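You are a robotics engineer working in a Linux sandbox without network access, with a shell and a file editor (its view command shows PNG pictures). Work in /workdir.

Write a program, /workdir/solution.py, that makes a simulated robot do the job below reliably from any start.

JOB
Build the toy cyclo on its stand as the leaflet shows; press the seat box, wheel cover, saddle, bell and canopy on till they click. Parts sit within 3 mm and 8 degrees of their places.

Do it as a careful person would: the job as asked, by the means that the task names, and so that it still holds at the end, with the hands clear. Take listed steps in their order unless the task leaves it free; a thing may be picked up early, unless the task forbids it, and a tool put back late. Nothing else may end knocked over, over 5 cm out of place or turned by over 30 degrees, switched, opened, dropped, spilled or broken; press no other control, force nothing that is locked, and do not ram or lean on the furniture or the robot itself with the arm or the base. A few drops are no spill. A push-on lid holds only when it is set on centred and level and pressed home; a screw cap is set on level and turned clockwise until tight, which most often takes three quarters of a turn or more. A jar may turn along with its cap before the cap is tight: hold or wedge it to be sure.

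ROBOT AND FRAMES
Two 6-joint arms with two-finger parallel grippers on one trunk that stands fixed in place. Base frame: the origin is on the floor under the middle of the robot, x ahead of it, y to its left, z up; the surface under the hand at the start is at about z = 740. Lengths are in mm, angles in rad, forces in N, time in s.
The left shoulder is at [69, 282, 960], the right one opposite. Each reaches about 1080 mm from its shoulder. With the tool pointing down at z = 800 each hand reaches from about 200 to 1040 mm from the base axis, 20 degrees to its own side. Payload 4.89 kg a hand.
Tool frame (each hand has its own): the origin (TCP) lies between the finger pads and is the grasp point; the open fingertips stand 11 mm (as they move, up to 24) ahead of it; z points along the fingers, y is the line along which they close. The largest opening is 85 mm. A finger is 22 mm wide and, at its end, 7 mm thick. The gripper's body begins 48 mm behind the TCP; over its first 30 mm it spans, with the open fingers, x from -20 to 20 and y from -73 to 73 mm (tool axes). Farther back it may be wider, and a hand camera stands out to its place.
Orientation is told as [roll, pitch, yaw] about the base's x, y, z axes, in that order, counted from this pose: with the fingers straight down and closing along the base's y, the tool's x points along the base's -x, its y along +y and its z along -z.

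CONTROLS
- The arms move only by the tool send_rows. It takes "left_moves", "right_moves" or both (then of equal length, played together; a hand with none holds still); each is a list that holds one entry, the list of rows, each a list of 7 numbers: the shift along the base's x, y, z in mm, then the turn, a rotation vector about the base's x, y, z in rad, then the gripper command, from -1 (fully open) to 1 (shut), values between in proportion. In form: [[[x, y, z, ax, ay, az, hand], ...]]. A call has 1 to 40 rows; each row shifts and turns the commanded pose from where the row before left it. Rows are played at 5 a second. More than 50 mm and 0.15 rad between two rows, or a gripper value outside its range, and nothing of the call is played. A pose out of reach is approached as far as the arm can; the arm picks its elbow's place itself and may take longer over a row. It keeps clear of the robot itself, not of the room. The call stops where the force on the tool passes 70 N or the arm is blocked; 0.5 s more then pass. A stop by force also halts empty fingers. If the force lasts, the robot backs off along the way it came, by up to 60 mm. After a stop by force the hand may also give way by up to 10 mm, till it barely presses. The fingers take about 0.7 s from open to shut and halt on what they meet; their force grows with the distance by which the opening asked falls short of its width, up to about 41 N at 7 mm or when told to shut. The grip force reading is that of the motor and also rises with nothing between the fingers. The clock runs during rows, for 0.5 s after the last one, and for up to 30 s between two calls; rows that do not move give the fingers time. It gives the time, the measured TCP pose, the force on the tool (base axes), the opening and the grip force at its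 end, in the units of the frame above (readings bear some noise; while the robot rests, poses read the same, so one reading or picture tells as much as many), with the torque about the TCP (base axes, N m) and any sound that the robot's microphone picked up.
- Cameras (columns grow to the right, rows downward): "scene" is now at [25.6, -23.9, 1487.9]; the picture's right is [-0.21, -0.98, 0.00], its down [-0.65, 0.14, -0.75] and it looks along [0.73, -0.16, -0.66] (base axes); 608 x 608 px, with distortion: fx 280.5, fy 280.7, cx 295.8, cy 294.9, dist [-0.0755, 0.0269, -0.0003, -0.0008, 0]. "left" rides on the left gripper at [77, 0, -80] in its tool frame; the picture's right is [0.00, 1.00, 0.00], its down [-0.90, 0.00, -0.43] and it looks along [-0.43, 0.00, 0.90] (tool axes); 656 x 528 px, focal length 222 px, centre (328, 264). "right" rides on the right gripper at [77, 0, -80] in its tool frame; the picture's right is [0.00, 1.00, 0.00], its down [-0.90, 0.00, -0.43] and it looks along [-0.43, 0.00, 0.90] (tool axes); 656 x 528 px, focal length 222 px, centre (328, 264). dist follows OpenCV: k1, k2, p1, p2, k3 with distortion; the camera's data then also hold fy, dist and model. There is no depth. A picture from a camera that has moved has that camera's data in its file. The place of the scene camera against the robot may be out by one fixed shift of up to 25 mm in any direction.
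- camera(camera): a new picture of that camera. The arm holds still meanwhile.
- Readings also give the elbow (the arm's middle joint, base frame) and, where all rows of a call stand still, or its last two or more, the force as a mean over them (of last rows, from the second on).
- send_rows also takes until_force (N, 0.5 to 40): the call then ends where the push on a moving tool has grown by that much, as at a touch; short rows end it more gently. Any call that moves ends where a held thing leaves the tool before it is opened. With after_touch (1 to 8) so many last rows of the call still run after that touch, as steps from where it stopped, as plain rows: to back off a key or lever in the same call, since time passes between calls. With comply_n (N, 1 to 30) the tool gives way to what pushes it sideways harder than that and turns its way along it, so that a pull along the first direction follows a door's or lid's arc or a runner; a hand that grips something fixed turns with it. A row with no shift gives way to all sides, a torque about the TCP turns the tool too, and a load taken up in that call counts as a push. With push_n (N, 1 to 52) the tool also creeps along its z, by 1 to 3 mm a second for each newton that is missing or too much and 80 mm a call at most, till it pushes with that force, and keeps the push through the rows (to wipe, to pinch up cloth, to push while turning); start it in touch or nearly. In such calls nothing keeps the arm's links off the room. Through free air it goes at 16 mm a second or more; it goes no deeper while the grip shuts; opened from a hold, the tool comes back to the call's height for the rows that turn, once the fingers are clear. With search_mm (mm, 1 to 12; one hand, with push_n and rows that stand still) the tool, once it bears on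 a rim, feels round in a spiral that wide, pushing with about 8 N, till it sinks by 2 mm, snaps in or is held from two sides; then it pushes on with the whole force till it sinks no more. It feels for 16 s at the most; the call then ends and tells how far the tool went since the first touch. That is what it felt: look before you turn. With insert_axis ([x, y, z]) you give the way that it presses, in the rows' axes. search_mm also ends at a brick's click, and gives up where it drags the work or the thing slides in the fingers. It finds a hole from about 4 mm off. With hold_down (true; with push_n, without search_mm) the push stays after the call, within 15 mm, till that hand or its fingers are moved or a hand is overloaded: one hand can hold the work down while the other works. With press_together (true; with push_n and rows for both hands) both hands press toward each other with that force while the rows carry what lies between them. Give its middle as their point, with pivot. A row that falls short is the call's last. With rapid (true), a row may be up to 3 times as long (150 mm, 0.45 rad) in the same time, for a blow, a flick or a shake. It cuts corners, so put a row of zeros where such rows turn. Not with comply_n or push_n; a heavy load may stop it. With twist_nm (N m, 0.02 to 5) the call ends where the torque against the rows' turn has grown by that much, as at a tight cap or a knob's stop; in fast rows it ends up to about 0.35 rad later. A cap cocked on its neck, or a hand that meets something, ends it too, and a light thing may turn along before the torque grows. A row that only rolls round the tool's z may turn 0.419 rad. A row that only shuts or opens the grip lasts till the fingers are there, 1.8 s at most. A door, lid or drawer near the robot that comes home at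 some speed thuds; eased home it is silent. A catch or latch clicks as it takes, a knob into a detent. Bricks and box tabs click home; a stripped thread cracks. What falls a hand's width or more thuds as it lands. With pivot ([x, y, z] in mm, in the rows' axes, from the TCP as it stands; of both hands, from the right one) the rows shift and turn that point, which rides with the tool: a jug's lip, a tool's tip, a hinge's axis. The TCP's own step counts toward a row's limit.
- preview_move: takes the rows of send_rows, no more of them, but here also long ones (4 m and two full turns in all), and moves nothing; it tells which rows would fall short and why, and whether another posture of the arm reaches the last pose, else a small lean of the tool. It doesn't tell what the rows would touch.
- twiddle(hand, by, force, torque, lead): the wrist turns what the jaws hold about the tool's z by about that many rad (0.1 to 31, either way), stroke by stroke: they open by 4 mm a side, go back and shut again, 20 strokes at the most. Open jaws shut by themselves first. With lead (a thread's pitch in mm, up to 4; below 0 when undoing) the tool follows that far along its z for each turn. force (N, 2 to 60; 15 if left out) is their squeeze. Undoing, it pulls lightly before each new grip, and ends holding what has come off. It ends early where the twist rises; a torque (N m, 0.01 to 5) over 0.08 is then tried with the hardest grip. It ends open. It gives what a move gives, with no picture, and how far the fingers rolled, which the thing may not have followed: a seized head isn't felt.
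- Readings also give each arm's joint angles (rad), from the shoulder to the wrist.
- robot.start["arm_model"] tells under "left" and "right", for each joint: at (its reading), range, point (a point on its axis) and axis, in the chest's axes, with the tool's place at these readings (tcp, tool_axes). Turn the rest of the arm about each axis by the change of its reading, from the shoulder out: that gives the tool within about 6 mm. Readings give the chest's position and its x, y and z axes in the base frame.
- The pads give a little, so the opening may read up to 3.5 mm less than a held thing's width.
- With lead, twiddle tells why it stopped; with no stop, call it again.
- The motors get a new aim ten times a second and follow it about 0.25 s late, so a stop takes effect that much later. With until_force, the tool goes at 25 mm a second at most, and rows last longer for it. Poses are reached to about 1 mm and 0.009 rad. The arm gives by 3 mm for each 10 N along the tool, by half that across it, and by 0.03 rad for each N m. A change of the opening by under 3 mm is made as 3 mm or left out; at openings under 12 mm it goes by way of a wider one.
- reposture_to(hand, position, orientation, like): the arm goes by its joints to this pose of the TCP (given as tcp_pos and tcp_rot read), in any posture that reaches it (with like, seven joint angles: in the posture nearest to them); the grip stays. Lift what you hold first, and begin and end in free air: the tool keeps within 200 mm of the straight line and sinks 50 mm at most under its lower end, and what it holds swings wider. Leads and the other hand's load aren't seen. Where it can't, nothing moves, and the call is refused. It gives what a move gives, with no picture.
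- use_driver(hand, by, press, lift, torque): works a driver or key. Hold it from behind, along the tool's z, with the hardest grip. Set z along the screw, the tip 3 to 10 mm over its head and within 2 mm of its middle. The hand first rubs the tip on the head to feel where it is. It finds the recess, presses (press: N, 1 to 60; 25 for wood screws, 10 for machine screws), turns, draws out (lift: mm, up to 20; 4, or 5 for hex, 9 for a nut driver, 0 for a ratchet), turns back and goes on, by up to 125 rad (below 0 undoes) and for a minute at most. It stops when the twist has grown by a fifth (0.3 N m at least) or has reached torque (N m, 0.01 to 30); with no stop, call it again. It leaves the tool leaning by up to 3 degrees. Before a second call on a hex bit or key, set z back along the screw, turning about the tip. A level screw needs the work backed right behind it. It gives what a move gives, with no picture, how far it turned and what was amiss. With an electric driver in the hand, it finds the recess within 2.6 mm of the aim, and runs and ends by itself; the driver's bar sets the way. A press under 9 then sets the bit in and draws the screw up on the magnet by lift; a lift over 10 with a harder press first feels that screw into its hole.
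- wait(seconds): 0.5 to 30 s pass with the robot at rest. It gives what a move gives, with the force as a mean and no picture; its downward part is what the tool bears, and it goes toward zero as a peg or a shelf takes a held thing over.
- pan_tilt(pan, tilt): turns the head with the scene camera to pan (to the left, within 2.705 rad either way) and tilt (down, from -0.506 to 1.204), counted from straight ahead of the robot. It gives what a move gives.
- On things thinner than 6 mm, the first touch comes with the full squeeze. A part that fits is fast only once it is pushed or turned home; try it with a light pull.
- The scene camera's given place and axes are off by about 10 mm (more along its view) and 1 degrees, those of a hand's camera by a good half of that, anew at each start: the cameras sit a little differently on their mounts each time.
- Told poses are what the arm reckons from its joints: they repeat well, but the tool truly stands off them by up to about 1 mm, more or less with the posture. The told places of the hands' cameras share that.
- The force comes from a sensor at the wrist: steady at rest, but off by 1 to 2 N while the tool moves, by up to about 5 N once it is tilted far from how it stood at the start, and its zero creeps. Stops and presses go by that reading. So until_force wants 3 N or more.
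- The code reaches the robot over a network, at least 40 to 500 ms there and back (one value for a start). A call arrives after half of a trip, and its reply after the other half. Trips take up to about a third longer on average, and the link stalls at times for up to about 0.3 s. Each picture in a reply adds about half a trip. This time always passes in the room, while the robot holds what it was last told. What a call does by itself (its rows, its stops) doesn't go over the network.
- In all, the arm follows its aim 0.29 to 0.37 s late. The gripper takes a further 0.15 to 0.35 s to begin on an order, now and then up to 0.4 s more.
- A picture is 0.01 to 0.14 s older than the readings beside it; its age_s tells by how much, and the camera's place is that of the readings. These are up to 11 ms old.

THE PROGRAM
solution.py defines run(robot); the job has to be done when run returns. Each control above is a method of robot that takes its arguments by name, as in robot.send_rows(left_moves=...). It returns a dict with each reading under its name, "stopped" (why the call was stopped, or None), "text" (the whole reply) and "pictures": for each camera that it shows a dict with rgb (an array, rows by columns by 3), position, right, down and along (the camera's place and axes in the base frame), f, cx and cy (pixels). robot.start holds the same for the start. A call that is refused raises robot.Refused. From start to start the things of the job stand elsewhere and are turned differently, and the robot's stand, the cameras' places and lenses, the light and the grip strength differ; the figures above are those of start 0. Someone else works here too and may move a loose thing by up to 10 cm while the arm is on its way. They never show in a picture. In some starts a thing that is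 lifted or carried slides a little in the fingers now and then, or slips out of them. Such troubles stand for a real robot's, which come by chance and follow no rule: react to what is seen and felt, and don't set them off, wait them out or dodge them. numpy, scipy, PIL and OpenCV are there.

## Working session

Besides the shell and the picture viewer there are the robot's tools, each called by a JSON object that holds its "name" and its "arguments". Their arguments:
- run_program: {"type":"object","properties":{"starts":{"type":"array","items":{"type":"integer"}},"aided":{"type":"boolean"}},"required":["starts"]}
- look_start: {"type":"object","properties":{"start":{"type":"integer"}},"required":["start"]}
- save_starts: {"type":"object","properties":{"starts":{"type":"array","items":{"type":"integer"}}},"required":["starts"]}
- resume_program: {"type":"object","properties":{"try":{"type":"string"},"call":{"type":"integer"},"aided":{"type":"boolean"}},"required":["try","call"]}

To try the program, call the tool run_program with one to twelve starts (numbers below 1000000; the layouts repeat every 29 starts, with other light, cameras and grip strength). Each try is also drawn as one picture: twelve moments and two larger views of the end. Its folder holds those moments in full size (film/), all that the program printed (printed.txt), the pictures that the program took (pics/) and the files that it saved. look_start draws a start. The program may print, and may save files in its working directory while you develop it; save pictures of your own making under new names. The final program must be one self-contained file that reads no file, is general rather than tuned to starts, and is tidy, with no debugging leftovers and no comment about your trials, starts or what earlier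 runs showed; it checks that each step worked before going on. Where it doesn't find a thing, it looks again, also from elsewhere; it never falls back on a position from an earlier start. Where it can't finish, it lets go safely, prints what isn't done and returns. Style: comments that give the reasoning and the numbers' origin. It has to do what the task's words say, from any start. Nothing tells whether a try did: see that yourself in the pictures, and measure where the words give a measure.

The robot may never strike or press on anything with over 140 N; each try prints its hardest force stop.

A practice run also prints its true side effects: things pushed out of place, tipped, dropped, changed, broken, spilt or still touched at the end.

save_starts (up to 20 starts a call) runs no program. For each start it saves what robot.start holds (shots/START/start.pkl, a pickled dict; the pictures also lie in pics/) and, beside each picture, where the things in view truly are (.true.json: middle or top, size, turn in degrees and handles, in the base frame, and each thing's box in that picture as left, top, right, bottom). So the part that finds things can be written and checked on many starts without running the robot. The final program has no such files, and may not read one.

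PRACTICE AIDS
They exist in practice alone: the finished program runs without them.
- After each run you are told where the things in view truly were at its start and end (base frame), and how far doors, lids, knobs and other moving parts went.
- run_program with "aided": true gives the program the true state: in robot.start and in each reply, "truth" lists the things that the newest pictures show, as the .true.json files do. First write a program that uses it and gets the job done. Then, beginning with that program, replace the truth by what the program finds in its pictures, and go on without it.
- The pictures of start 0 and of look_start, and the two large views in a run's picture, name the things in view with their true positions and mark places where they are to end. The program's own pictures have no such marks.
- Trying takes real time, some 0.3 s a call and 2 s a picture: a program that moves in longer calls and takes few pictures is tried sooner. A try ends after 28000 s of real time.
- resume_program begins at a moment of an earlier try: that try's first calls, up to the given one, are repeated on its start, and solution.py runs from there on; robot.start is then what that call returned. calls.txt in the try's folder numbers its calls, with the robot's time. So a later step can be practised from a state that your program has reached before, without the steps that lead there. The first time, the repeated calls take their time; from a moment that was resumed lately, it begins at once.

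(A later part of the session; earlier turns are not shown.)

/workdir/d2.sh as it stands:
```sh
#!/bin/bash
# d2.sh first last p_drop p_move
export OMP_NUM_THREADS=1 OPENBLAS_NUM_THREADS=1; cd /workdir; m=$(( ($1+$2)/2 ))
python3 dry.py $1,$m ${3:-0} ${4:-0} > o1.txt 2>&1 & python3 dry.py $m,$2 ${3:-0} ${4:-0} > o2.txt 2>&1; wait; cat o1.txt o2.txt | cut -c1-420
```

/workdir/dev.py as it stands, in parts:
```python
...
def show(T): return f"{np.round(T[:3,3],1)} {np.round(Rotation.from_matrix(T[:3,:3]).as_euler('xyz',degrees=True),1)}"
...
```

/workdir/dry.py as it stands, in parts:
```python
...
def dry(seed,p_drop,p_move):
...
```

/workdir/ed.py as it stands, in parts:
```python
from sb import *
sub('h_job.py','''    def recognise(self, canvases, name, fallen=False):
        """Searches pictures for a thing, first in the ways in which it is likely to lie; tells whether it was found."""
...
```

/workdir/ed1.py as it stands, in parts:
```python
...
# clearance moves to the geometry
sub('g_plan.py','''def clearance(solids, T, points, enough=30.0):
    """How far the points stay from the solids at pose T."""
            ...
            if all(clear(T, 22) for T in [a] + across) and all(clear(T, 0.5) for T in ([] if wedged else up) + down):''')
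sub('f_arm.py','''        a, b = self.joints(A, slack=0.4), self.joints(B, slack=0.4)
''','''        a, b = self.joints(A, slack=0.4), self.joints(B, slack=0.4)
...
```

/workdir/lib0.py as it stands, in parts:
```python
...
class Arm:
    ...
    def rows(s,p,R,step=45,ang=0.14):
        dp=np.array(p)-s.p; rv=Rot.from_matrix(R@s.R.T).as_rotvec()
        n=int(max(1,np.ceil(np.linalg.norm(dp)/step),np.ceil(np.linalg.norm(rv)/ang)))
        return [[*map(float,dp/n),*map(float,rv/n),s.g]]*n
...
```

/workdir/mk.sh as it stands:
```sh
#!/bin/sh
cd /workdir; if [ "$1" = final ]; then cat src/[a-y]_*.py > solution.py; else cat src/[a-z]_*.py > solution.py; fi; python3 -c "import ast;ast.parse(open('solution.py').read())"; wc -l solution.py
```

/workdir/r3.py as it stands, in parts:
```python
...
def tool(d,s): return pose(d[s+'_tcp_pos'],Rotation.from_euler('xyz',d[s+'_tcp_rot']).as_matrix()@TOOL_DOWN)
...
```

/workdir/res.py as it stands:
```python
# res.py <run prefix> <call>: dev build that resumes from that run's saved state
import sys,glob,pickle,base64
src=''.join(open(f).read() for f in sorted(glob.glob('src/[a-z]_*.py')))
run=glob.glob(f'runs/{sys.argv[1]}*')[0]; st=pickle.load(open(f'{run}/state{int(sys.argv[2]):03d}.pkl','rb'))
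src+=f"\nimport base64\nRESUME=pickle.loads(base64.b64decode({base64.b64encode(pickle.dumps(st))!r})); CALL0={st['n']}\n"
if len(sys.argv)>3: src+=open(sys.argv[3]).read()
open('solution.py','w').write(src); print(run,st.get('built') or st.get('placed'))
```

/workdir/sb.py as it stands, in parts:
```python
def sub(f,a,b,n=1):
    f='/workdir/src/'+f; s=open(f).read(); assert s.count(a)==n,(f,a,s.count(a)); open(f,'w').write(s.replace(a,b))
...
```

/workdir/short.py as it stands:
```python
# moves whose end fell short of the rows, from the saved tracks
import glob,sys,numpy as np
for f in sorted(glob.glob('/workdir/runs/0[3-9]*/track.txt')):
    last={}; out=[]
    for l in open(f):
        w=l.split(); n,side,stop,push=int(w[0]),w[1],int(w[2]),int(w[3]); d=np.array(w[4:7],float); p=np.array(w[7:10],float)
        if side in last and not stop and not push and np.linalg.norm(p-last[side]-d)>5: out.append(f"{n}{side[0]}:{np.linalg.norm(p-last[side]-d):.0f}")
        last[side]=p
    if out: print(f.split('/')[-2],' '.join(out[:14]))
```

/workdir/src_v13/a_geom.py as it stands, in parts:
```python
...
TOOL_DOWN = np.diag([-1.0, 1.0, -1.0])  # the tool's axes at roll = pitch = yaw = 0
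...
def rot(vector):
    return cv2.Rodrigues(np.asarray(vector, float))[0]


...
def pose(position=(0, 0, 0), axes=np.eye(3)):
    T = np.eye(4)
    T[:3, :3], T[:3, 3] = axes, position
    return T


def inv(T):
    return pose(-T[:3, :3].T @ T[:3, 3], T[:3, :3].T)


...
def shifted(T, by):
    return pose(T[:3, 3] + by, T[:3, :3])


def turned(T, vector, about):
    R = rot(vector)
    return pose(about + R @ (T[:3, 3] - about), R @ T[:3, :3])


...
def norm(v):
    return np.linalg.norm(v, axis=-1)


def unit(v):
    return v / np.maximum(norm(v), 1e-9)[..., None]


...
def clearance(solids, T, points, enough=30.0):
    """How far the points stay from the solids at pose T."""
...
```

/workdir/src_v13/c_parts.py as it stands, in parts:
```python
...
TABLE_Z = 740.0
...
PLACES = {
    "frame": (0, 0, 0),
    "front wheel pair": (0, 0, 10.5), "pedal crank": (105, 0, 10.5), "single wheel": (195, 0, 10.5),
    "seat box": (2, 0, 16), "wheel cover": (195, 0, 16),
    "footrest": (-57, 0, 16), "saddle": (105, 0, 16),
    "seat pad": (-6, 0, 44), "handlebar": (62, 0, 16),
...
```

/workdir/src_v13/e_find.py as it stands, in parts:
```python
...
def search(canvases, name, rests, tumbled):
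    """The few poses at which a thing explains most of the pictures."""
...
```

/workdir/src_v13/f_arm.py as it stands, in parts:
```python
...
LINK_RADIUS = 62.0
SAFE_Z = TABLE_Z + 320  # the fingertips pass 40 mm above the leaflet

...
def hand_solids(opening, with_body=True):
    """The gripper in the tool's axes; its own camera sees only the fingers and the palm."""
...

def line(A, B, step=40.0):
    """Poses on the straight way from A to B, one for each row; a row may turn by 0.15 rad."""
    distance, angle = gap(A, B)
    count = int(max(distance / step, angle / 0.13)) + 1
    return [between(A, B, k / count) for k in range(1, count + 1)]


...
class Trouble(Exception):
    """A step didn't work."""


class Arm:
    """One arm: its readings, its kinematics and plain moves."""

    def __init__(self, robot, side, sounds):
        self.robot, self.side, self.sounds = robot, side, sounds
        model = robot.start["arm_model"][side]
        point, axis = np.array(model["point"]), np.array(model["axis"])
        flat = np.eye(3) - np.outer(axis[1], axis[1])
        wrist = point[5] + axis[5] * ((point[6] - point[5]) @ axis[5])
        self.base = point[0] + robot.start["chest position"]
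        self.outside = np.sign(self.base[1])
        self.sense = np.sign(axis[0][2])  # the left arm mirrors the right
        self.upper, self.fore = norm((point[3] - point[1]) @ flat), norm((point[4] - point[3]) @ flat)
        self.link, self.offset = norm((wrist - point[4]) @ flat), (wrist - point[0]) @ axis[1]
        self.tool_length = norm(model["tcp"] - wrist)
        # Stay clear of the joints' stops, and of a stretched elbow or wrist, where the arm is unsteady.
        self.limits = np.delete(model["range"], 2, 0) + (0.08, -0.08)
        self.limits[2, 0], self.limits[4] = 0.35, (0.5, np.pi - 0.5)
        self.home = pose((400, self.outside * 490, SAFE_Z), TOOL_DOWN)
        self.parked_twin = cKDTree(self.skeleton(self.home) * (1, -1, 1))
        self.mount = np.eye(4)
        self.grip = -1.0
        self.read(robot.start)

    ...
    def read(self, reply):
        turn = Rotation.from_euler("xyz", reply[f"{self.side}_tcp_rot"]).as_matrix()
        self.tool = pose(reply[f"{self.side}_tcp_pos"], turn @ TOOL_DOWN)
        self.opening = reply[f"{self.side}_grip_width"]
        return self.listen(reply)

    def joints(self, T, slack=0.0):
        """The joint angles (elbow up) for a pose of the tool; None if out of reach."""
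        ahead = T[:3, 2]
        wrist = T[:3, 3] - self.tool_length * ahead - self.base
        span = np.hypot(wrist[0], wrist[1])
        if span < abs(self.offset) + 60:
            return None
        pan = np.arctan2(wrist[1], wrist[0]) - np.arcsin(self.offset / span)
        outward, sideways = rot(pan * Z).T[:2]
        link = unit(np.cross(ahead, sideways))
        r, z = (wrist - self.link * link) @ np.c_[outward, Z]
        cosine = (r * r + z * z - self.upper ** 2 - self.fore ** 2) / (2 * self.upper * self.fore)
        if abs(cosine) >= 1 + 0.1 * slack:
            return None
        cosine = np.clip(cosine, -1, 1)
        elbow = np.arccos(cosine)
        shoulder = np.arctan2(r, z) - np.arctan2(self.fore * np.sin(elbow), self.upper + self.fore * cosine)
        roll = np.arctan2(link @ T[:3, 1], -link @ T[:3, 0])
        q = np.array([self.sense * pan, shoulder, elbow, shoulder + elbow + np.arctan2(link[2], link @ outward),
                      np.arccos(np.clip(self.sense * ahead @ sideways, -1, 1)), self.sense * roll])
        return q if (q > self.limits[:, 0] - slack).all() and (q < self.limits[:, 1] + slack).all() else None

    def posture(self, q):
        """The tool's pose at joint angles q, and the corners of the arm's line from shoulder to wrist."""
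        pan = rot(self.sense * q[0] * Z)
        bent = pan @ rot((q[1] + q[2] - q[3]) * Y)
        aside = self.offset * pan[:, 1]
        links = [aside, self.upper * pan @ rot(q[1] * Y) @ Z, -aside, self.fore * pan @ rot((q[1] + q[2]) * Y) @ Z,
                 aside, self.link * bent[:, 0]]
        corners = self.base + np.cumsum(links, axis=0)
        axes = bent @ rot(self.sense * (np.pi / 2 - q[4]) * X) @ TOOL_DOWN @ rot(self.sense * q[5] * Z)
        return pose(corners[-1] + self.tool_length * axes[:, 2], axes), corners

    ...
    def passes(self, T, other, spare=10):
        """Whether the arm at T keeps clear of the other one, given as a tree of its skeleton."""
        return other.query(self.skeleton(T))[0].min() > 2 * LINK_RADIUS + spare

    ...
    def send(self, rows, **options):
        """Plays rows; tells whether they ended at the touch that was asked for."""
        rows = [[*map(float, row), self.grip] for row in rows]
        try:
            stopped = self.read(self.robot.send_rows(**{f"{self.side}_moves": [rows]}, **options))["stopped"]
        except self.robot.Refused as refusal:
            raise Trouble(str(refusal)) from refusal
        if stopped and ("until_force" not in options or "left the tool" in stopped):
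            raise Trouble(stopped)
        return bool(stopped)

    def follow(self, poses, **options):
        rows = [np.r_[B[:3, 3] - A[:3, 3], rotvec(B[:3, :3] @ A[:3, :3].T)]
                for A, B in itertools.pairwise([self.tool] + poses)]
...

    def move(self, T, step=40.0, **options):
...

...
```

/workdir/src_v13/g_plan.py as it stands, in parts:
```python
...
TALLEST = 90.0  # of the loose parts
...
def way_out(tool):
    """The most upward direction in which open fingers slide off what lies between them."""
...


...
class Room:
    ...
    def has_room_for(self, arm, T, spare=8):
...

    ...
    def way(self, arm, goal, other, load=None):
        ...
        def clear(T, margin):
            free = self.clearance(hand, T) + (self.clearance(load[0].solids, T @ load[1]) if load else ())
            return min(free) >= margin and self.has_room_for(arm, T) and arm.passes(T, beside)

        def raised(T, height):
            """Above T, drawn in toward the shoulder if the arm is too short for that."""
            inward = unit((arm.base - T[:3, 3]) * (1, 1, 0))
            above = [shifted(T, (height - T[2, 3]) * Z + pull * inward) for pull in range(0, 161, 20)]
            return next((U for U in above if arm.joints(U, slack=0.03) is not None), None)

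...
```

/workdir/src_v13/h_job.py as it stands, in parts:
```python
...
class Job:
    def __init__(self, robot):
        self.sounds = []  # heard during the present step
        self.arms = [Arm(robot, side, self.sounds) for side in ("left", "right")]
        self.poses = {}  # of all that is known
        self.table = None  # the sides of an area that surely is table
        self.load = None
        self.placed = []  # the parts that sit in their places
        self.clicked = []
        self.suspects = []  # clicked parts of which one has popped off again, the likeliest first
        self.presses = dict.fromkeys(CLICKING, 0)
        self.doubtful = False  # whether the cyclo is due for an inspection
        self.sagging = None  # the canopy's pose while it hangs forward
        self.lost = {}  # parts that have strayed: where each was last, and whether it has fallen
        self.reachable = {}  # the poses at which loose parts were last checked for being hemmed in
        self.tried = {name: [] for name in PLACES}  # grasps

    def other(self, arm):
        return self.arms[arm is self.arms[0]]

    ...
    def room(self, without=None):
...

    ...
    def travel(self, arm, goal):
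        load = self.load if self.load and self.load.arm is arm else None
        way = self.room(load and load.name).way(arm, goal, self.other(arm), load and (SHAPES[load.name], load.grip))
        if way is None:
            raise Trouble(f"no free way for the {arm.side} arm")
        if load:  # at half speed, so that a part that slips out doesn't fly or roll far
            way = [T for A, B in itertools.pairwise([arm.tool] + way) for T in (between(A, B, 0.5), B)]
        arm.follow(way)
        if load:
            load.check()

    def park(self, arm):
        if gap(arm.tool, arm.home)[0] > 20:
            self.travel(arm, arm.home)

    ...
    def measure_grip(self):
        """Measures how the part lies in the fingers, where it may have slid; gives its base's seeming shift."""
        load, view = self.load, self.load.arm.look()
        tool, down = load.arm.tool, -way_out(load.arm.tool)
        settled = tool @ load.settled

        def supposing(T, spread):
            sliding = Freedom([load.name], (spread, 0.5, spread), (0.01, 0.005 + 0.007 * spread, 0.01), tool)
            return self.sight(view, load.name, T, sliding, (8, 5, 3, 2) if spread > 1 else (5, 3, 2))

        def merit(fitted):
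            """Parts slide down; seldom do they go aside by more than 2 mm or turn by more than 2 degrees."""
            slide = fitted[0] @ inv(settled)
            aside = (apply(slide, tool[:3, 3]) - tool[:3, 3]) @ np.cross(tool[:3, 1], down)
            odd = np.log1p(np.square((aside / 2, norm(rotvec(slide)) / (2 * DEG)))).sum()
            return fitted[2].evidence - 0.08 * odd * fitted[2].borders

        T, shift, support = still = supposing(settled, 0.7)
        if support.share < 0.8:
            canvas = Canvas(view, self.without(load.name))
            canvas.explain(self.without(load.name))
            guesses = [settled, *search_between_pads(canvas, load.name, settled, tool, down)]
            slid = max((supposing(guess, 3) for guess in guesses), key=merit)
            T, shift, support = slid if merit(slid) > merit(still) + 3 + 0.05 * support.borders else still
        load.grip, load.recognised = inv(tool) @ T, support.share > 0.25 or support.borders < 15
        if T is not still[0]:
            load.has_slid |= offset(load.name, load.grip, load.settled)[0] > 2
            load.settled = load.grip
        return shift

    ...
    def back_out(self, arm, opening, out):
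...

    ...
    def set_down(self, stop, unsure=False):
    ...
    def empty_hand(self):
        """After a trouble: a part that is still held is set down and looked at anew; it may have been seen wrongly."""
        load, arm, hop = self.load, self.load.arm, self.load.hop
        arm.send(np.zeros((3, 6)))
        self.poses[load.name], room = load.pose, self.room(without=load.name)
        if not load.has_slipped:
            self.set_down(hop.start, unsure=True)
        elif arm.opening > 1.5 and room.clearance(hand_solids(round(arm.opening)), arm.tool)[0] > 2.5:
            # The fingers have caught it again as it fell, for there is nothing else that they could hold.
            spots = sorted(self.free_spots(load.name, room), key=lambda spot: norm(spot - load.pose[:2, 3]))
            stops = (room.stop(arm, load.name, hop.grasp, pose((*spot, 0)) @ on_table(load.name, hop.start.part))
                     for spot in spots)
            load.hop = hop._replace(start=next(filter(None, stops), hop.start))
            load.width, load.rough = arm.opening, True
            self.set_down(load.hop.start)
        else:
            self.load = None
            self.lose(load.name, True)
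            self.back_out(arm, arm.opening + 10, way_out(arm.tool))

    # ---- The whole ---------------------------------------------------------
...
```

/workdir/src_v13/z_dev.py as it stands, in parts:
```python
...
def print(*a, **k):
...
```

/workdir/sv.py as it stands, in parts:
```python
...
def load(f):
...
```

```bash
cd /workdir; cat > e1.py <<'EOF'
from sb import *
f,g,h='f_arm.py','g_plan.py','h_job.py'
sub(f,'''        self.limits[2, 0], self.limits[4] = 0.35, (0.5, np.pi - 0.5)
''','''        # The arm meets itself with the elbow bent by 2.77 rad, or the wrist turned aside by 2.55.
        self.limits[2], self.limits[4] = (0.35, 2.7), (0.5, 2.48)
''')
sub(f,'''        r, z = (wrist - self.link * link) @ np.c_[outward, Z]
''','''        root = wrist - self.link * link
        if (root + self.base < TRUNK_CORNER - 200 * slack).all():
            return None
        r, z = root @ np.c_[outward, Z]
''')
sub(f,'''SAFE_Z = TABLE_Z + 320''','''TRUNK_CORNER = np.array([240, np.inf, 950])  # behind and below this, the wrist would meet the robot's body
SAFE_Z = TABLE_Z + 320''')
sub(f,'''    """A step didn't work."""
''','''    """A step didn't work."""


class OutOfReach(Trouble):
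    """An arm fell short of its rows."""
''')
sub(f,'''            stopped = self.read(self.robot.send_rows(**{f"{self.side}_moves": [rows]}, **options))["stopped"]
        except self.robot.Refused as refusal:
            raise Trouble(str(refusal)) from refusal
''','''            reply = self.read(self.robot.send_rows(**{f"{self.side}_moves": [rows]}, **options))
        except self.robot.Refused as refusal:
            raise Trouble(str(refusal)) from refusal
        stopped = reply["stopped"]
''')
sub(f,'''            raise Trouble(stopped)
''','''            raise Trouble(stopped)
        if short := re.search(f"{self.side} hand out of reach.*", reply["text"]):
            raise OutOfReach(short.group())
''')
sub(f,'''def line(A, B''','''def straightened(tool, angle):
    """The tool turned toward pointing straight down, by that angle at the most."""
    return turned(tool, min(angle, np.arccos(min(-tool[2, 2], 1))) * unit(np.cross(Z, tool[:3, 2])), tool[:3, 3])


def line(A, B''')
sub(g,'''            return min(free) >= margin and self.has_room_for(arm, T) and arm.passes(T, beside)
''','''            return (min(free) >= margin and arm.joints(T, slack=0.05) is not None
                    and self.has_room_for(arm, T) and arm.passes(T, beside))
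''')
sub(g,'''            """Above T, drawn in toward the shoulder if the arm is too short for that."""
            inward = unit((arm.base - T[:3, 3]) * (1, 1, 0))
            above = [shifted(T, (height - T[2, 3]) * Z + pull * inward) for pull in range(0, 161, 20)]
''','''            """Above T; if the arm can't reach there, nearer the shoulder, farther from it, or less tilted."""
            inward = unit((arm.base - T[:3, 3]) * (1, 1, 0))
            above = (shifted(straightened(T, angle), (height - T[2, 3]) * Z + pull * inward)
                     for angle in (0, 0.2, 0.4) for pull in (*range(0, 161, 20), -20, -40))
''')
sub(h,'''        arm.follow(way)
        if load:
''','''        try:
            arm.follow(way)
        except OutOfReach:  # less tilted, the hand is farther from the arm and the body, and gets away next time
            arm.move(straightened(arm.tool, 0.25))
            raise
        if load:
''')
EOF
python e1.py; grep -n "def unit" -A4 src/a_geom.py; grep -n "def turned" -A4 src/a_geom.py; awk 'length>120' src/[a-y]_*.py; cat > t63.py <<'EOF'
from dev import *
class R: start=pickle.load(open('/workdir/shots/0/start.pkl','rb'))
arms={s:Arm(R,s,[]) for s in('left','right')}
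free,hit=pickle.load(open('fh.pkl','rb'))
for s,q,t in hit:
    a=arms[s]; T=a.posture(q)[0]
    if a.joints(T,0.05) is not None and a.passes(T,a.parked_twin): print('MISSED',s,q,t[:100])
print('free kept',np.mean([arms[s].joints(arms[s].posture(q)[0]) is not None for s,q in free[::20]]))
T=pose((500,0,900),rot(0.5*X)@rot(0.3*Y)@TOOL_DOWN); print([round(np.degrees(np.arccos(-straightened(T,a)[2,2])),1) for a in(0,0.2,0.4,2)], straightened(pose((1,2,3),TOOL_DOWN),0.2))
EOF
python t63.py
```

```text
81:def unit(v):
82-    return v / np.maximum(norm(v), 1e-9)[..., None]
83-
84-
85-def dot(a, b):
62:def turned(T, vector, about):
63-    R = rot(vector)
64-    return pose(about + R @ (T[:3, 3] - about), R @ T[:3, :3])
65-
66-
MISSED left [-1.9  -0.43  2.71  1.43  0.82 -2.17] left hand would fall short: row 37, 38, 39, 40 (row 37: the arm would meet the robot's body; short b
free kept 0.9835680751173709
[np.float64(33.0), np.float64(21.6), np.float64(10.1), np.float64(0.0)] [[-1.  0.  0.  1.]
 [ 0.  1.  0.  2.]
 [ 0.  0. -1.  3.]
 [ 0.  0.  0.  1.]]
```

```bash
cd /workdir; grep -n "stopped" dry.py | head; grep -c text dry.py; wc -l dry.py; sed -n 1,200p dry.py | cut -c1-200 | head -90
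```

```text
0
80 dry.py
# dry.py seeds [p_drop] [p_move]: the whole job on a kinematic stand-in, without vision
import cov, dev, sys, traceback
from cov import *
G=Job.__init__.__globals__
class Bot:
    class Refused(Exception): pass
    def __init__(s): s.start=dict(START); s.n=0
_cur={}
def send(arm, rows, **o):
    j=_cur['j']; j.calls+=1; g=j.g; l=j.load if j.load and j.load.arm is arm else None
    rows=np.array(rows,float); assert len(rows)<=40
    k=int(g.integers(len(rows))) if l and 'push_n' not in o and 'until_force' not in o and len(rows)>8 and g.uniform()<j.p_drop and j.drops<6 else None
    for i,r in enumerate(rows):
        assert norm(r[:3])<50 and norm(r[3:])<0.15,r
        arm.tool=pose(arm.tool[:3,3]+r[:3],rot(r[3:])@arm.tool[:3,:3])
        if norm(r)>0:
            if arm.joints(arm.tool,0.075) is None: j.notes.add(f'reach {arm.side} {j.doing} ' + ('none' if (q:=arm.joints(arm.tool,9)) is None else 'j%d'%np.argmax(np.maximum(arm.limits[:,0]-q,q-arm.l
            if 'until_force' not in o and not l and j.doing!='survey':
                free=min(Room(j.poses).clearance(hand_solids(round(arm.opening)),arm.tool)) if i%3==0 and arm.tool[2,3]<960 and j.check else 9
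                if free<-1 and arm.opening>1: j.notes.add(f'hit {arm.side} {j.doing} {free:.0f}')
        if i==k:
            j.drops+=1; j.world[l.name]=fall(j,l.name,apply(l.pose,SHAPES[l.name].middle)); arm.opening=0; j.gone=True; raise Trouble('left the tool')
    want=(1-arm.grip)*FULL_OPENING/2
    arm.opening=max(want,j.width) if j.gripper is arm and not j.gone else want
    if 'push_n' in o and o['push_n']>=16 and not o.get('hold_down') and j.doing not in j.clicked and 'snap' not in j.sounds: j.sounds.append('snap')
    return o.get('until_force')==3 and not l
def settle(n,T):
    rest=max(resting_poses(n),key=lambda r:max(r[2,:3]@(T@q)[2,:3] for q in SAME_AFTER[n]))
    if max(rest[2,:3]@(T@q)[2,:3] for q in SAME_AFTER[n])>0.99 or n in IN_RACK: return T
    if T[2,2]>0.3: rest=resting_poses(n)[0]
    U=pose(axes=swing_onto(T[:3,:3]@rest[2,:3],Z)@T[:3,:3]); U=shifted(U,apply(T,SHAPES[n].middle)-apply(U,SHAPES[n].middle))
    return shifted(U,(740-apply(U,SHAPES[n].corners)[:,2].min())*Z)
def fall(j,m,c0,same=None):
    g=j.g; known=j.without(m); rests=resting_poses(m)
    if m=='single wheel': rests=rests[1:]
    rests=[r for r in rests if apply(r,SHAPES[m].corners)[:,2].max()<740+125]
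    for k in range(2000):
        T=E((0,0,0),(0,0,g.uniform(0,360)))@(rests[0 if g.uniform()<0.4 else g.integers(len(rests))] if same is None else on_table(m,same))
        c=c0+g.normal(0,35+k/10,3); U=shifted(T,c*(1,1,0)); pts=apply(U,SHAPES[m].points)
        if min(clearance(SHAPES[n].solids,V,pts) for n,V in known.items())>(0.05 if same is None else 8) and pts[:,0].max()<apply(known['leaflet'],SHAPES['leaflet'].corners)[:,0].min() and c[0]>known[
Arm.send=send; Arm.look=lambda a: None
class Full(dict):
    def __missing__(s,k): x=Support(); x.borders=x.matched=100; return x
G['fit']=lambda v,p,f,r=0:(p,Full())
class Dry(Job):
    def take_stock(j):
        j.doing='survey'; j.survey((0,0)); middle=apply(j.poses["stand"],SHAPES["stand"].middle)
        for arm in j.arms[::-1]:
            j.park(j.other(arm))
            for yaw in (1.5,-1.5):
                if not j.look_at(arm,middle,130,yaw): j.notes.add('no look')
    def advance(j,name): j.doing=name; return Job.advance(j,name)
    def plan(j,name,aside): h=Job.plan(j,name,aside); j.log.append(f"{name[:6]} {h.arm.side[0]}{'F' if h.final else 'R' if h.grasp.rough else 'v'}{h.cost:.0f}"); return h
    def review(j,view,name):
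        if name not in IN_RACK and j.g.uniform()<j.p_move:
            j.world[name]=fall(j,name,apply(j.poses[name],SHAPES[name].middle),j.poses[name]); j.lose(name,False); raise Trouble('moved')
    def grasp(j,name,hop,T): j.gripper,j.width,j.gone=hop.arm,hop.grasp.width,False; Job.grasp(j,name,hop,T)
    def let_go(j,stop): j.world[j.load.name]=settle(j.load.name,stop.part); j.gripper=None; Job.let_go(j,stop)
    def measure_grip(j): return np.eye(4)
    def check_seat(j,view,name): pass
    def seek_at(j,name,point,fallen):
        if len(j.look_round(np.r_[point[:2],760],190,(1.4,0,-1.4)))<2: j.notes.add(f'few looks {point.round()}')
        j.poses[name]=j.world.get(name,j.first[name]); j.lost.pop(name,None); return True
    def inspect(j):
        if len(j.look_round(apply(j.place("frame"),(70,0,60)),150,(0,3)))<2: j.notes.add('few inspect')
        j.doubtful=False
def dry(seed,p_drop,p_move):
    l=layout(seed); j=_cur['j']=Dry(Bot()); j.poses,j.table=l.poses,l.table; j.first=dict(l.poses)
    j.g=np.random.default_rng(seed); j.p_drop,j.p_move,j.calls,j.drops,j.notes,j.world,j.gripper,j.gone,j.log,j.check=p_drop,p_move,0,0,set(),{},None,False,[],False
    said=[]; G['print']=lambda s:(said.append(str(s)),j.log.append('!'+str(s).split(': ')[-1][:18]))
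    t=time.time()
    try: j.build()
    except Trouble as e: said.append(str(e))
    j.withdraw(); del G['print']
    odd={s:said.count(s) for s in said if 'moved' not in s and 'left the tool' not in s}
    print(seed,'BAD' if j.undone() else 'ok',f'{time.time()-t:.0f}s drops {j.drops}',odd or '',j.notes or '',' '.join(list(dict.fromkeys(j.log[-14:]))) if j.undone() else '',flush=True)
    return j
if __name__=='__main__':
    seeds=eval(sys.argv[1]); seeds=range(*seeds) if type(seeds) is tuple else seeds
    for s in seeds: dry(s,*(map(float,sys.argv[2:4]) if len(sys.argv)>2 else (0,0)))
```

```bash
cd /workdir; sed -i 's/except Trouble as e: said/except (Trouble,Defeat) as e: said/' dry.py; timeout 560 ./d2.sh 0 60 0.08 0.05 > d_new.txt; grep -c " ok " d_new.txt; grep -v " ok [0-9]*s drops [0-9]*  *$" d_new.txt | cut -c1-330
```

```text
60
7 ok 11s drops 3  {'few inspect', 'reach right handlebar j2'} 
11 ok 26s drops 1 {'single wheel: no free way for the left arm': 6}  
20 ok 6s drops 1  {'reach right saddle j2'} 
22 ok 24s drops 4  {'reach left single wheel j2'} 
36 ok 8s drops 0  {'few inspect'} 
40 ok 28s drops 3 {'single wheel: no free way for the left arm': 6}  
51 ok 11s drops 2  {'reach right backrest j2'} 
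54 ok 9s drops 3  {'reach right backrest j2'} 
```

```bash
cd /workdir; cat > t64.py <<'EOF'
import dry,sys,traceback
from dry import *
s0=Arm.send
def send(arm,rows,**o):
    T=arm.tool.copy(); worst=None; qs=[]
    for r in np.array(rows,float):
        T=pose(T[:3,3]+r[:3],rot(r[3:])@T[:3,:3]); q=arm.joints(T,9); qs.append(q[2] if q is not None else -1)
        if norm(r)>0 and arm.joints(T,0.075) is None: worst=T
    if worst is not None: print('  ',[f.name for f in traceback.extract_stack()[-6:-1]],show(arm.tool),'->',show(T),np.round(qs,2)[:30])
    return s0(arm,rows,**o)
Arm.send=send
t0=Job.travel
def travel(j,arm,goal):
    try: t0(j,arm,goal)
    except Trouble as e:
        if 'no free' in str(e): print('  NOWAY',[f.name for f in traceback.extract_stack()[-4:-1]],show(arm.tool),arm.joints(arm.tool,1),'->',show(goal),arm.joints(goal,1))
        raise
Job.travel=travel
for s in eval(sys.argv[1]): dry(s,0.08,0.05)
EOF
python t64.py "(7,20,22,51,54,11)" 2>&1 | cut -c1-330 | awk '!s[$0]++'
```

```text
   ['empty_hand', 'back_out', 'move', 'follow', '<genexpr>'] [ 811.4  -46.9 1006.8] [180.    0.  178.2] -> [ 811.4  -46.9 1076.8] [180.    0.  178.2] [0.53 0.48 0.41 0.34 0.23]
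7 ok 13s drops 3  {'few inspect', 'reach right handlebar j2'} 
   ['empty_hand', 'back_out', 'move', 'follow', '<genexpr>'] [ 793.3 -453.8  921.2] [-168.5   29.5   35.7] -> [ 799.4 -464.3  990.2] [-168.5   29.5   35.7] [0.48 0.42 0.35 0.25 0.08]
20 ok 7s drops 1  {'reach right saddle j2'} 
   ['empty_hand', 'back_out', 'move', 'follow', '<genexpr>'] [839.1 -87.  973.5] [-167.    20.4  128.9] -> [ 851.4  -78.7 1041.9] [-167.    20.4  128.9] [0.43 0.36 0.28 0.14 0.  ]
22 ok 24s drops 4  {'reach left single wheel j2'} 
   ['empty_hand', 'back_out', 'move', 'follow', '<genexpr>'] [ 820.   -47.  1002.1] [-180.    0.  -90.] -> [ 820.   -47.  1072.1] [-180.    0.  -90.] [0.48 0.42 0.35 0.25 0.07]
51 ok 12s drops 2  {'reach right backrest j2'} 
   ['empty_hand', 'back_out', 'move', 'follow', '<genexpr>'] [ 877.3 -135.9 1002.2] [-176.1   -4.8  -73.3] -> [ 872.8 -137.2 1072. ] [-176.1   -4.8  -73.3] [0.48 0.44 0.38 0.31 0.22]
54 ok 9s drops 3  {'reach right backrest j2'} 
  NOWAY ['carry', 'put_on', 'carry_over'] [810.  226.9 906.5] [-180.     7.5   90. ] [ 0.04  0.74  1.17  1.91  1.44 -1.53] -> [ 770.  -237.5  917.4] [-180.   -22.5  -90. ] [0.52 1.31 0.13 1.64 1.23 2.13]
  NOWAY ['carry', 'put_on', 'carry_over'] [810.  226.9 906.5] [180.   -7.5 -90. ] [0.04 0.74 1.17 1.91 1.44 1.61] -> [ 770.  -237.5  917.4] [180.   22.5  90. ] [ 0.52  1.31  0.13  1.64  1.23 -1.01]
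  NOWAY ['carry', 'put_on', 'carry_over'] [810.  226.9 906.5] [180.    7.5  90. ] [ 0.04  0.74  1.17  1.91  1.44 -1.53] -> [ 770.  -237.5  917.4] [-180.   -22.5  -90. ] [0.52 1.31 0.13 1.64 1.23 2.13]
11 ok 26s drops 1 {'single wheel: no free way for the left arm': 6}  
```

```bash
cd /workdir; cat > e1.py <<'EOF'
from sb import *
f,g,h='f_arm.py','g_plan.py','h_job.py'
sub(g,'''            return (min(free) >= margin and arm.joints(T, slack=0.05) is not None
                    and self.has_room_for(arm, T) and arm.passes(T, beside))
''','''            return min(free) >= margin and self.has_room_for(arm, T) and not arm.is_cramped(T) and arm.passes(T, beside)
''')
sub(f,'''    def posture(self, q):''','''    def is_cramped(self, T):
        """Whether the elbow or the wrist is bent so far that the arm nearly meets itself."""
        return (self.joints(T, slack=0.4) > self.limits[:, 1] + 0.05)[[2, 4]].any()

    def posture(self, q):''')
sub(h,'''        if not load.has_slipped:
            self.set_down(hop.start, unsure=True)
        elif arm.opening > 1.5 and room.clearance(hand_solids(round(arm.opening)), arm.tool)[0] > 2.5:
''','''        things, table = room.clearance(hand_solids(round(arm.opening)), arm.tool)
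        if not load.has_slipped:
            self.set_down(hop.start, unsure=True)
        elif arm.opening > 1.5 and things > 2.5:
''')
sub(h,'''            self.back_out(arm, arm.opening + 10, way_out(arm.tool))
''','''            if things < 25 or table < TALLEST:  # else it is clear of all, the fallen part included
                self.back_out(arm, arm.opening + 10, way_out(arm.tool))
''')
EOF
python e1.py; awk 'length>120' src/[a-y]_*.py; grep -n "^def clearance" -A16 src/a_geom.py; timeout 560 ./d2.sh 0 100 0.08 0.05 > d_new.txt; grep -c " ok " d_new.txt; grep -v " ok [0-9]*s drops [0-9]*  *$" d_new.txt | cut -c1-330
```

```text
203:def clearance(solids, T, points, enough=30.0):
204-    """How far the points stay from the solids at pose T."""
205-    local, least = np.asfortranarray(apply(inv(T), points)), enough  # by columns, they are sifted much faster
206-    for s in solids:
207-        near = within(local, s.low - least, s.high + least)
208-        if len(near):
209-            least = min(least, s.depth(near).min())
210-    return least
211-
212-
213-def cast(eye, rays, bodies):
214-    """The first hit of unit rays on (shape, pose) bodies: distance, body, paint and normal."""
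215-    count = len(rays)
216-    far, owner = np.full(count, np.inf), np.full(count, -1)
217-    paint, normal = np.full(count, PAINT["table"]), np.zeros((count, 3))
218-    for index, (shape, T) in enumerate(bodies):
219-        origin = apply(inv(T), eye)
0
```

```bash
cd /workdir; pkill -f dry.py; cat o1.txt o2.txt | grep -c " ok "; cat o1.txt o2.txt | grep -v " ok [0-9]*s drops [0-9]*  *$" | cut -c1-330; tail -n1 o1.txt o2.txt
```

```text
96
7 ok 12s drops 3  {'few inspect'} 
11 ok 12s drops 1  {'reach left single wheel j2'} 
36 ok 9s drops 0  {'few inspect'} 
40 ok 12s drops 1  {'reach left single wheel j2'} 
65 ok 20s drops 5  {'few inspect'} 
69 ok 11s drops 1  {'reach left single wheel j2'} 
94 ok 20s drops 2  {'few inspect'} 
==> o1.txt <==
49 ok 8s drops 1   

==> o2.txt <==
95 ok 9s drops 0   
```

```bash
cd /workdir; sed -n '/def review/,/def sight/p' src/h_job.py; grep -n "recognised" src/*.py; grep -n "^import\|^from" src/a_geom.py
```

```text
    def review(self, view, name):
        """Checks in a close picture that a part and its neighbours lie as planned; someone may have moved one."""
        canvases, planned, known = self.canvases([view]), self.poses[name], self.without(name)
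        stands = upright(planned) and planned[2, 3] < resting_poses(name)[0][2, 3] + 3
        if self.in_rack(name) or offset(name, planned, self.place(name))[0] < 3:
            seen = sighting(canvases, name, known, planned, self.freedom(name, 2.5))
        elif stands:
            seen = find(canvases, name, known, resting_poses(name)[:1], False, [planned])
        else:
            canvases[0].narrow_to(apply(planned, SHAPES[name].middle), SHAPES[name].radius + 10)
            seen = find(canvases, name, known, resting_poses(name), True, [planned])
        distance, angle = offset(name, seen.pose, planned)
        if seen.paint_share + seen.support.share > 0.6:
            self.poses[name] = most_alike(name, seen.pose, planned)
        if self.poses[name] is planned or distance > 15 or angle > 0.6:  # one picture may not tell its ends apart
            self.lose(name, not stands)
            raise Trouble(f"the {name} isn't where it was")
        neighbours = [other for other in self.near(view.camera[:3, 3], 330) if other not in (name, *self.placed)]
        if gone := self.take_roll(canvases, neighbours, False):
            raise Trouble(f"not where it was: {', '.join(gone)}")
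        if distance > 3 or angle > 0.1:
            raise Trouble(f"the {name} lies otherwise than planned")

    def sight(self, view, name, T, freedom, reaches):
src/h_job.py:44:        self.recognised = True
src/h_job.py:355:        load.grip, load.recognised = inv(tool) @ T, support.share > 0.25 or support.borders < 15
src/h_job.py:534:            if not load.recognised:
src/h_job.py:535:                raise Trouble(f"the {load.name} isn't recognised in the fingers")
12:import functools
13:import itertools
14:import re
15:from typing import NamedTuple
17:import cv2
18:import numpy as np
19:from scipy.spatial import ConvexHull, cKDTree
20:from scipy.spatial.transform import Rotation
```

```bash
cd /workdir; cat > e1.py <<'EOF'
from sb import *
f,g,h='f_arm.py','g_plan.py','h_job.py'
sub(h,'''        if distance > 3 or angle > 0.1:
            raise Trouble(f"the {name} lies otherwise than planned")
''','''        if max(distance / 3, angle / 0.1) > self.leeway:
            self.leeway += 0.5  # two views of a part that lies askew may never quite agree
            raise Trouble(f"the {name} lies otherwise than planned")
        self.leeway = 1
''')
sub(h,'''        self.tried = {name: [] for name in PLACES}  # grasps
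''','''        self.tried = {name: [] for name in PLACES}  # grasps
        self.leeway = 1  # for a part's pose before the grasp, in units of 3 mm and 0.1 rad
        self.put_back = dict.fromkeys(PLACES, 0)  # how often, for not being recognised in the fingers
''')
sub(h,'''            T, shift, support = slid if merit(slid) > merit(still) + 3 + 0.05 * support.borders else still
        load.grip, load.recognised = inv(tool) @ T, support.share > 0.25 or support.borders < 15
        if T is not still[0]:
''','''            lead = 3 + 0.05 * support.borders if shows(still) else 0  # a slide has to be the clearly better fit
            T, shift, support = slid if shows(slid) and merit(slid) > merit(still) + lead else still
        load.grip, load.recognised = inv(tool) @ T, shows(still) or T is not still[0]
        if T is not still[0]:
''')
sub(h,'''        T, shift, support = still = supposing(settled, 0.7)
''','''        def shows(fitted):
            return fitted[2].share > 0.25 or fitted[2].borders < 15

        T, shift, support = still = supposing(settled, 0.7)
''')
sub(h,'''            if not load.recognised:
                raise''','''            if not load.recognised and self.put_back[load.name] < 2:  # if it was right twice, the light is to blame
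                self.put_back[load.name] += 1
                raise''')
EOF
python e1.py; awk 'length>120' src/[a-y]_*.py; sed -n '/def measure_grip/,/def check_seat/p' src/h_job.py
```

```text
    def measure_grip(self):
        """Measures how the part lies in the fingers, where it may have slid; gives its base's seeming shift."""
        load, view = self.load, self.load.arm.look()
        tool, down = load.arm.tool, -way_out(load.arm.tool)
        settled = tool @ load.settled

        def supposing(T, spread):
            sliding = Freedom([load.name], (spread, 0.5, spread), (0.01, 0.005 + 0.007 * spread, 0.01), tool)
            return self.sight(view, load.name, T, sliding, (8, 5, 3, 2) if spread > 1 else (5, 3, 2))

        def merit(fitted):
            """Parts slide down; seldom do they go aside by more than 2 mm or turn by more than 2 degrees."""
            slide = fitted[0] @ inv(settled)
            aside = (apply(slide, tool[:3, 3]) - tool[:3, 3]) @ np.cross(tool[:3, 1], down)
            odd = np.log1p(np.square((aside / 2, norm(rotvec(slide)) / (2 * DEG)))).sum()
            return fitted[2].evidence - 0.08 * odd * fitted[2].borders

        def shows(fitted):
            return fitted[2].share > 0.25 or fitted[2].borders < 15

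        T, shift, support = still = supposing(settled, 0.7)
        if support.share < 0.8:
            canvas = Canvas(view, self.without(load.name))
            canvas.explain(self.without(load.name))
            guesses = [settled, *search_between_pads(canvas, load.name, settled, tool, down)]
            slid = max((supposing(guess, 3) for guess in guesses), key=merit)
            lead = 3 + 0.05 * support.borders if shows(still) else 0  # a slide has to be the clearly better fit
            T, shift, support = slid if shows(slid) and merit(slid) > merit(still) + lead else still
        load.grip, load.recognised = inv(tool) @ T, shows(still) or T is not still[0]
        if T is not still[0]:
            load.has_slid |= offset(load.name, load.grip, load.settled)[0] > 2
            load.settled = load.grip
        return shift

    def check_seat(self, view, name):
```

```bash
cd /workdir; cat > e1.py <<'EOF'
from sb import *
f,g,h='f_arm.py','g_plan.py','h_job.py'
sub(h,'''            lead = 3 + 0.05 * support.borders if shows(still) else 0  # a slide has to be the clearly better fit
''','''            # A slide has to be the clearly better fit, unless it is the only good one.
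            lead = 0 if not shows(still) and slid[2].share > 0.4 else 3 + 0.05 * support.borders
''')
sub(h,'''            if not load.recognised and self.put_back[load.name] < 2:  # if it was right twice, the light is to blame
''','''            if not load.recognised and self.put_back[load.name] < 2:  # after two fresh looks, go by feel
''')
EOF
python e1.py; awk 'length>120' src/[a-y]_*.py; cp -r src src_v14; python res.py 056_start167 212
```

```text
runs/056_start167 ['frame', 'front wheel pair', 'pedal crank', 'single wheel', 'seat box', 'wheel cover', 'footrest']
```

{"name": "resume_program", "arguments": {"try": "056_start167", "call": 212}}

```text
start 167: the program ran to its end; ended at 973 s after 201 calls; force stops 0; side effects: none; picture: runs/060_start167/film.png
truly, at the start (base frame, mm): cyclo frame middle [925.0, 169.0, 753.0], turned 4.0 degrees; front wheel pair middle [965.0, 275.0, 786.0], turned -90.0 degrees; pedal crank middle [775.0, 276.0, 786.0], turned -90.0 degrees; single wheel middle [860.0, 276.0, 786.0], turned -90.0 degrees; footrest middle [648.0, -122.0, 760.0], turned 83.0 degrees; handlebar middle [811.0, -507.0, 784.0], turned -109.0 degrees; seat pad middle [743.0, -344.0, 748.0], turned -25.0 degrees; backrest middle [611.0, -198.0, 784.0], turned -1.0 degrees; seat box middle [940.0, -354.0, 759.0], turned 65.0 degrees; wheel cover middle [928.0, -212.0, 761.0], turned -95.0 degrees; saddle middle [931.0, -493.0, 753.0], turned 147.0 degrees; bell middle [985.0, -268.0, 748.0], turned 175.0 degrees; canopy middle [934.0, 5.0, 749.0], turned 177.0 degrees
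truly, at the end (base frame, mm): cyclo frame middle [820.0, -94.0, 797.0], turned -90.0 degrees; front wheel pair middle [819.0, -17.0, 795.0], turned -90.0 degrees; pedal crank middle [820.0, -122.0, 795.0], turned 90.0 degrees; single wheel middle [820.0, -212.0, 795.0], turned 90.0 degrees; footrest middle [819.0, 44.0, 820.0], turned -90.0 degrees; handlebar middle [820.0, -79.0, 844.0], turned -90.0 degrees; seat pad middle [820.0, -11.0, 837.0], turned -90.0 degrees; backrest middle [820.0, -44.0, 873.0], turned -91.0 degrees; seat box middle [820.0, -19.0, 819.0], turned -90.0 degrees; wheel cover middle [820.0, -212.0, 821.0], turned -90.0 degrees; saddle middle [820.0, -120.0, 834.0], turned -90.0 degrees; bell middle [820.0, -79.0, 888.0], turned 153.0 degrees; canopy middle [820.0, -12.0, 918.0], turned -91.0 degrees
The cyclo is built.
calls 413 sim 973s real 385s off: []
```

```bash
cd /workdir; cat > ex.py <<'EOF'
_build = Job.build
def _b(j):
    for a in j.arms: a.limits[4, 1] = 2.64
    _build(j)
Job.build = _b
UNTIL = 'saddle'
EOF
python res.py 056_start167 260 ex.py
```

```text
runs/056_start167 ['frame', 'front wheel pair', 'pedal crank', 'single wheel', 'seat box', 'wheel cover', 'footrest']
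```

{"name": "resume_program", "arguments": {"try": "056_start167", "call": 260}}

```text
start 167: the program ran to its end; ended at 723 s after 32 calls; force stops 0; side effects: none; picture: runs/061_start167/film.png
truly, at the start (base frame, mm): cyclo frame middle [925.0, 169.0, 753.0], turned 4.0 degrees; front wheel pair middle [965.0, 275.0, 786.0], turned -90.0 degrees; pedal crank middle [775.0, 276.0, 786.0], turned -90.0 degrees; single wheel middle [860.0, 276.0, 786.0], turned -90.0 degrees; footrest middle [648.0, -122.0, 760.0], turned 83.0 degrees; handlebar middle [811.0, -507.0, 784.0], turned -109.0 degrees; seat pad middle [743.0, -344.0, 748.0], turned -25.0 degrees; backrest middle [611.0, -198.0, 784.0], turned -1.0 degrees; seat box middle [940.0, -354.0, 759.0], turned 65.0 degrees; wheel cover middle [928.0, -212.0, 761.0], turned -95.0 degrees; saddle middle [931.0, -493.0, 753.0], turned 147.0 degrees; bell middle [985.0, -268.0, 748.0], turned 175.0 degrees; canopy middle [934.0, 5.0, 749.0], turned 177.0 degrees
truly, at the end (base frame, mm): cyclo frame middle [820.0, -94.0, 797.0], turned -90.0 degrees; front wheel pair middle [819.0, -17.0, 795.0], turned -90.0 degrees; pedal crank middle [820.0, -122.0, 795.0], turned 90.0 degrees; single wheel middle [820.0, -212.0, 795.0], turned 90.0 degrees; footrest middle [819.0, 44.0, 820.0], turned -90.0 degrees; handlebar middle [811.0, -507.0, 784.0], turned -109.0 degrees; seat pad middle [743.0, -344.0, 748.0], turned -25.0 degrees; backrest middle [611.0, -198.0, 784.0], turned -1.0 degrees; seat box middle [820.0, -19.0, 819.0], turned -90.0 degrees; wheel cover middle [820.0, -212.0, 821.0], turned -90.0 degrees; saddle middle [820.0, -120.0, 834.0], turned -90.0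 degrees; bell middle [985.0, -268.0, 748.0], turned 175.0 degrees; canopy middle [680.0, 0.0, 749.0], turned 90.0 degrees; leaflet middle [1198.0, -117.0, 873.0], turned -90.0 degrees
saddle: left hand out of reach, approached as far as the arm can: row 1 (row 1: the arm would meet the robot's body; short by 26.0 mm and 0.0 rad)
calls 292 sim 723s real 59s off: []
```

```bash
cd /workdir; ./mk.sh; sed -i 's/np.linalg.norm(p-last\[side\]-d)>5/np.linalg.norm(p-last[side]-d)>20/; s#runs/0\[3-9\]\*#runs/"+sys.argv[1]+"*#; s#glob.glob(.\/workdir#glob.glob("/workdir#; s#track.txt.)#track.txt")#' short.py; python short.py 056
```

```text
2396 solution.py
056_start167 255l:36 257l:36 259l:60 261l:491 263l:491 265l:491 267l:491 269l:491 271l:491 273l:491 275l:473 277l:473 279l:473 281l:473
056_start168 204r:117 205r:72
```

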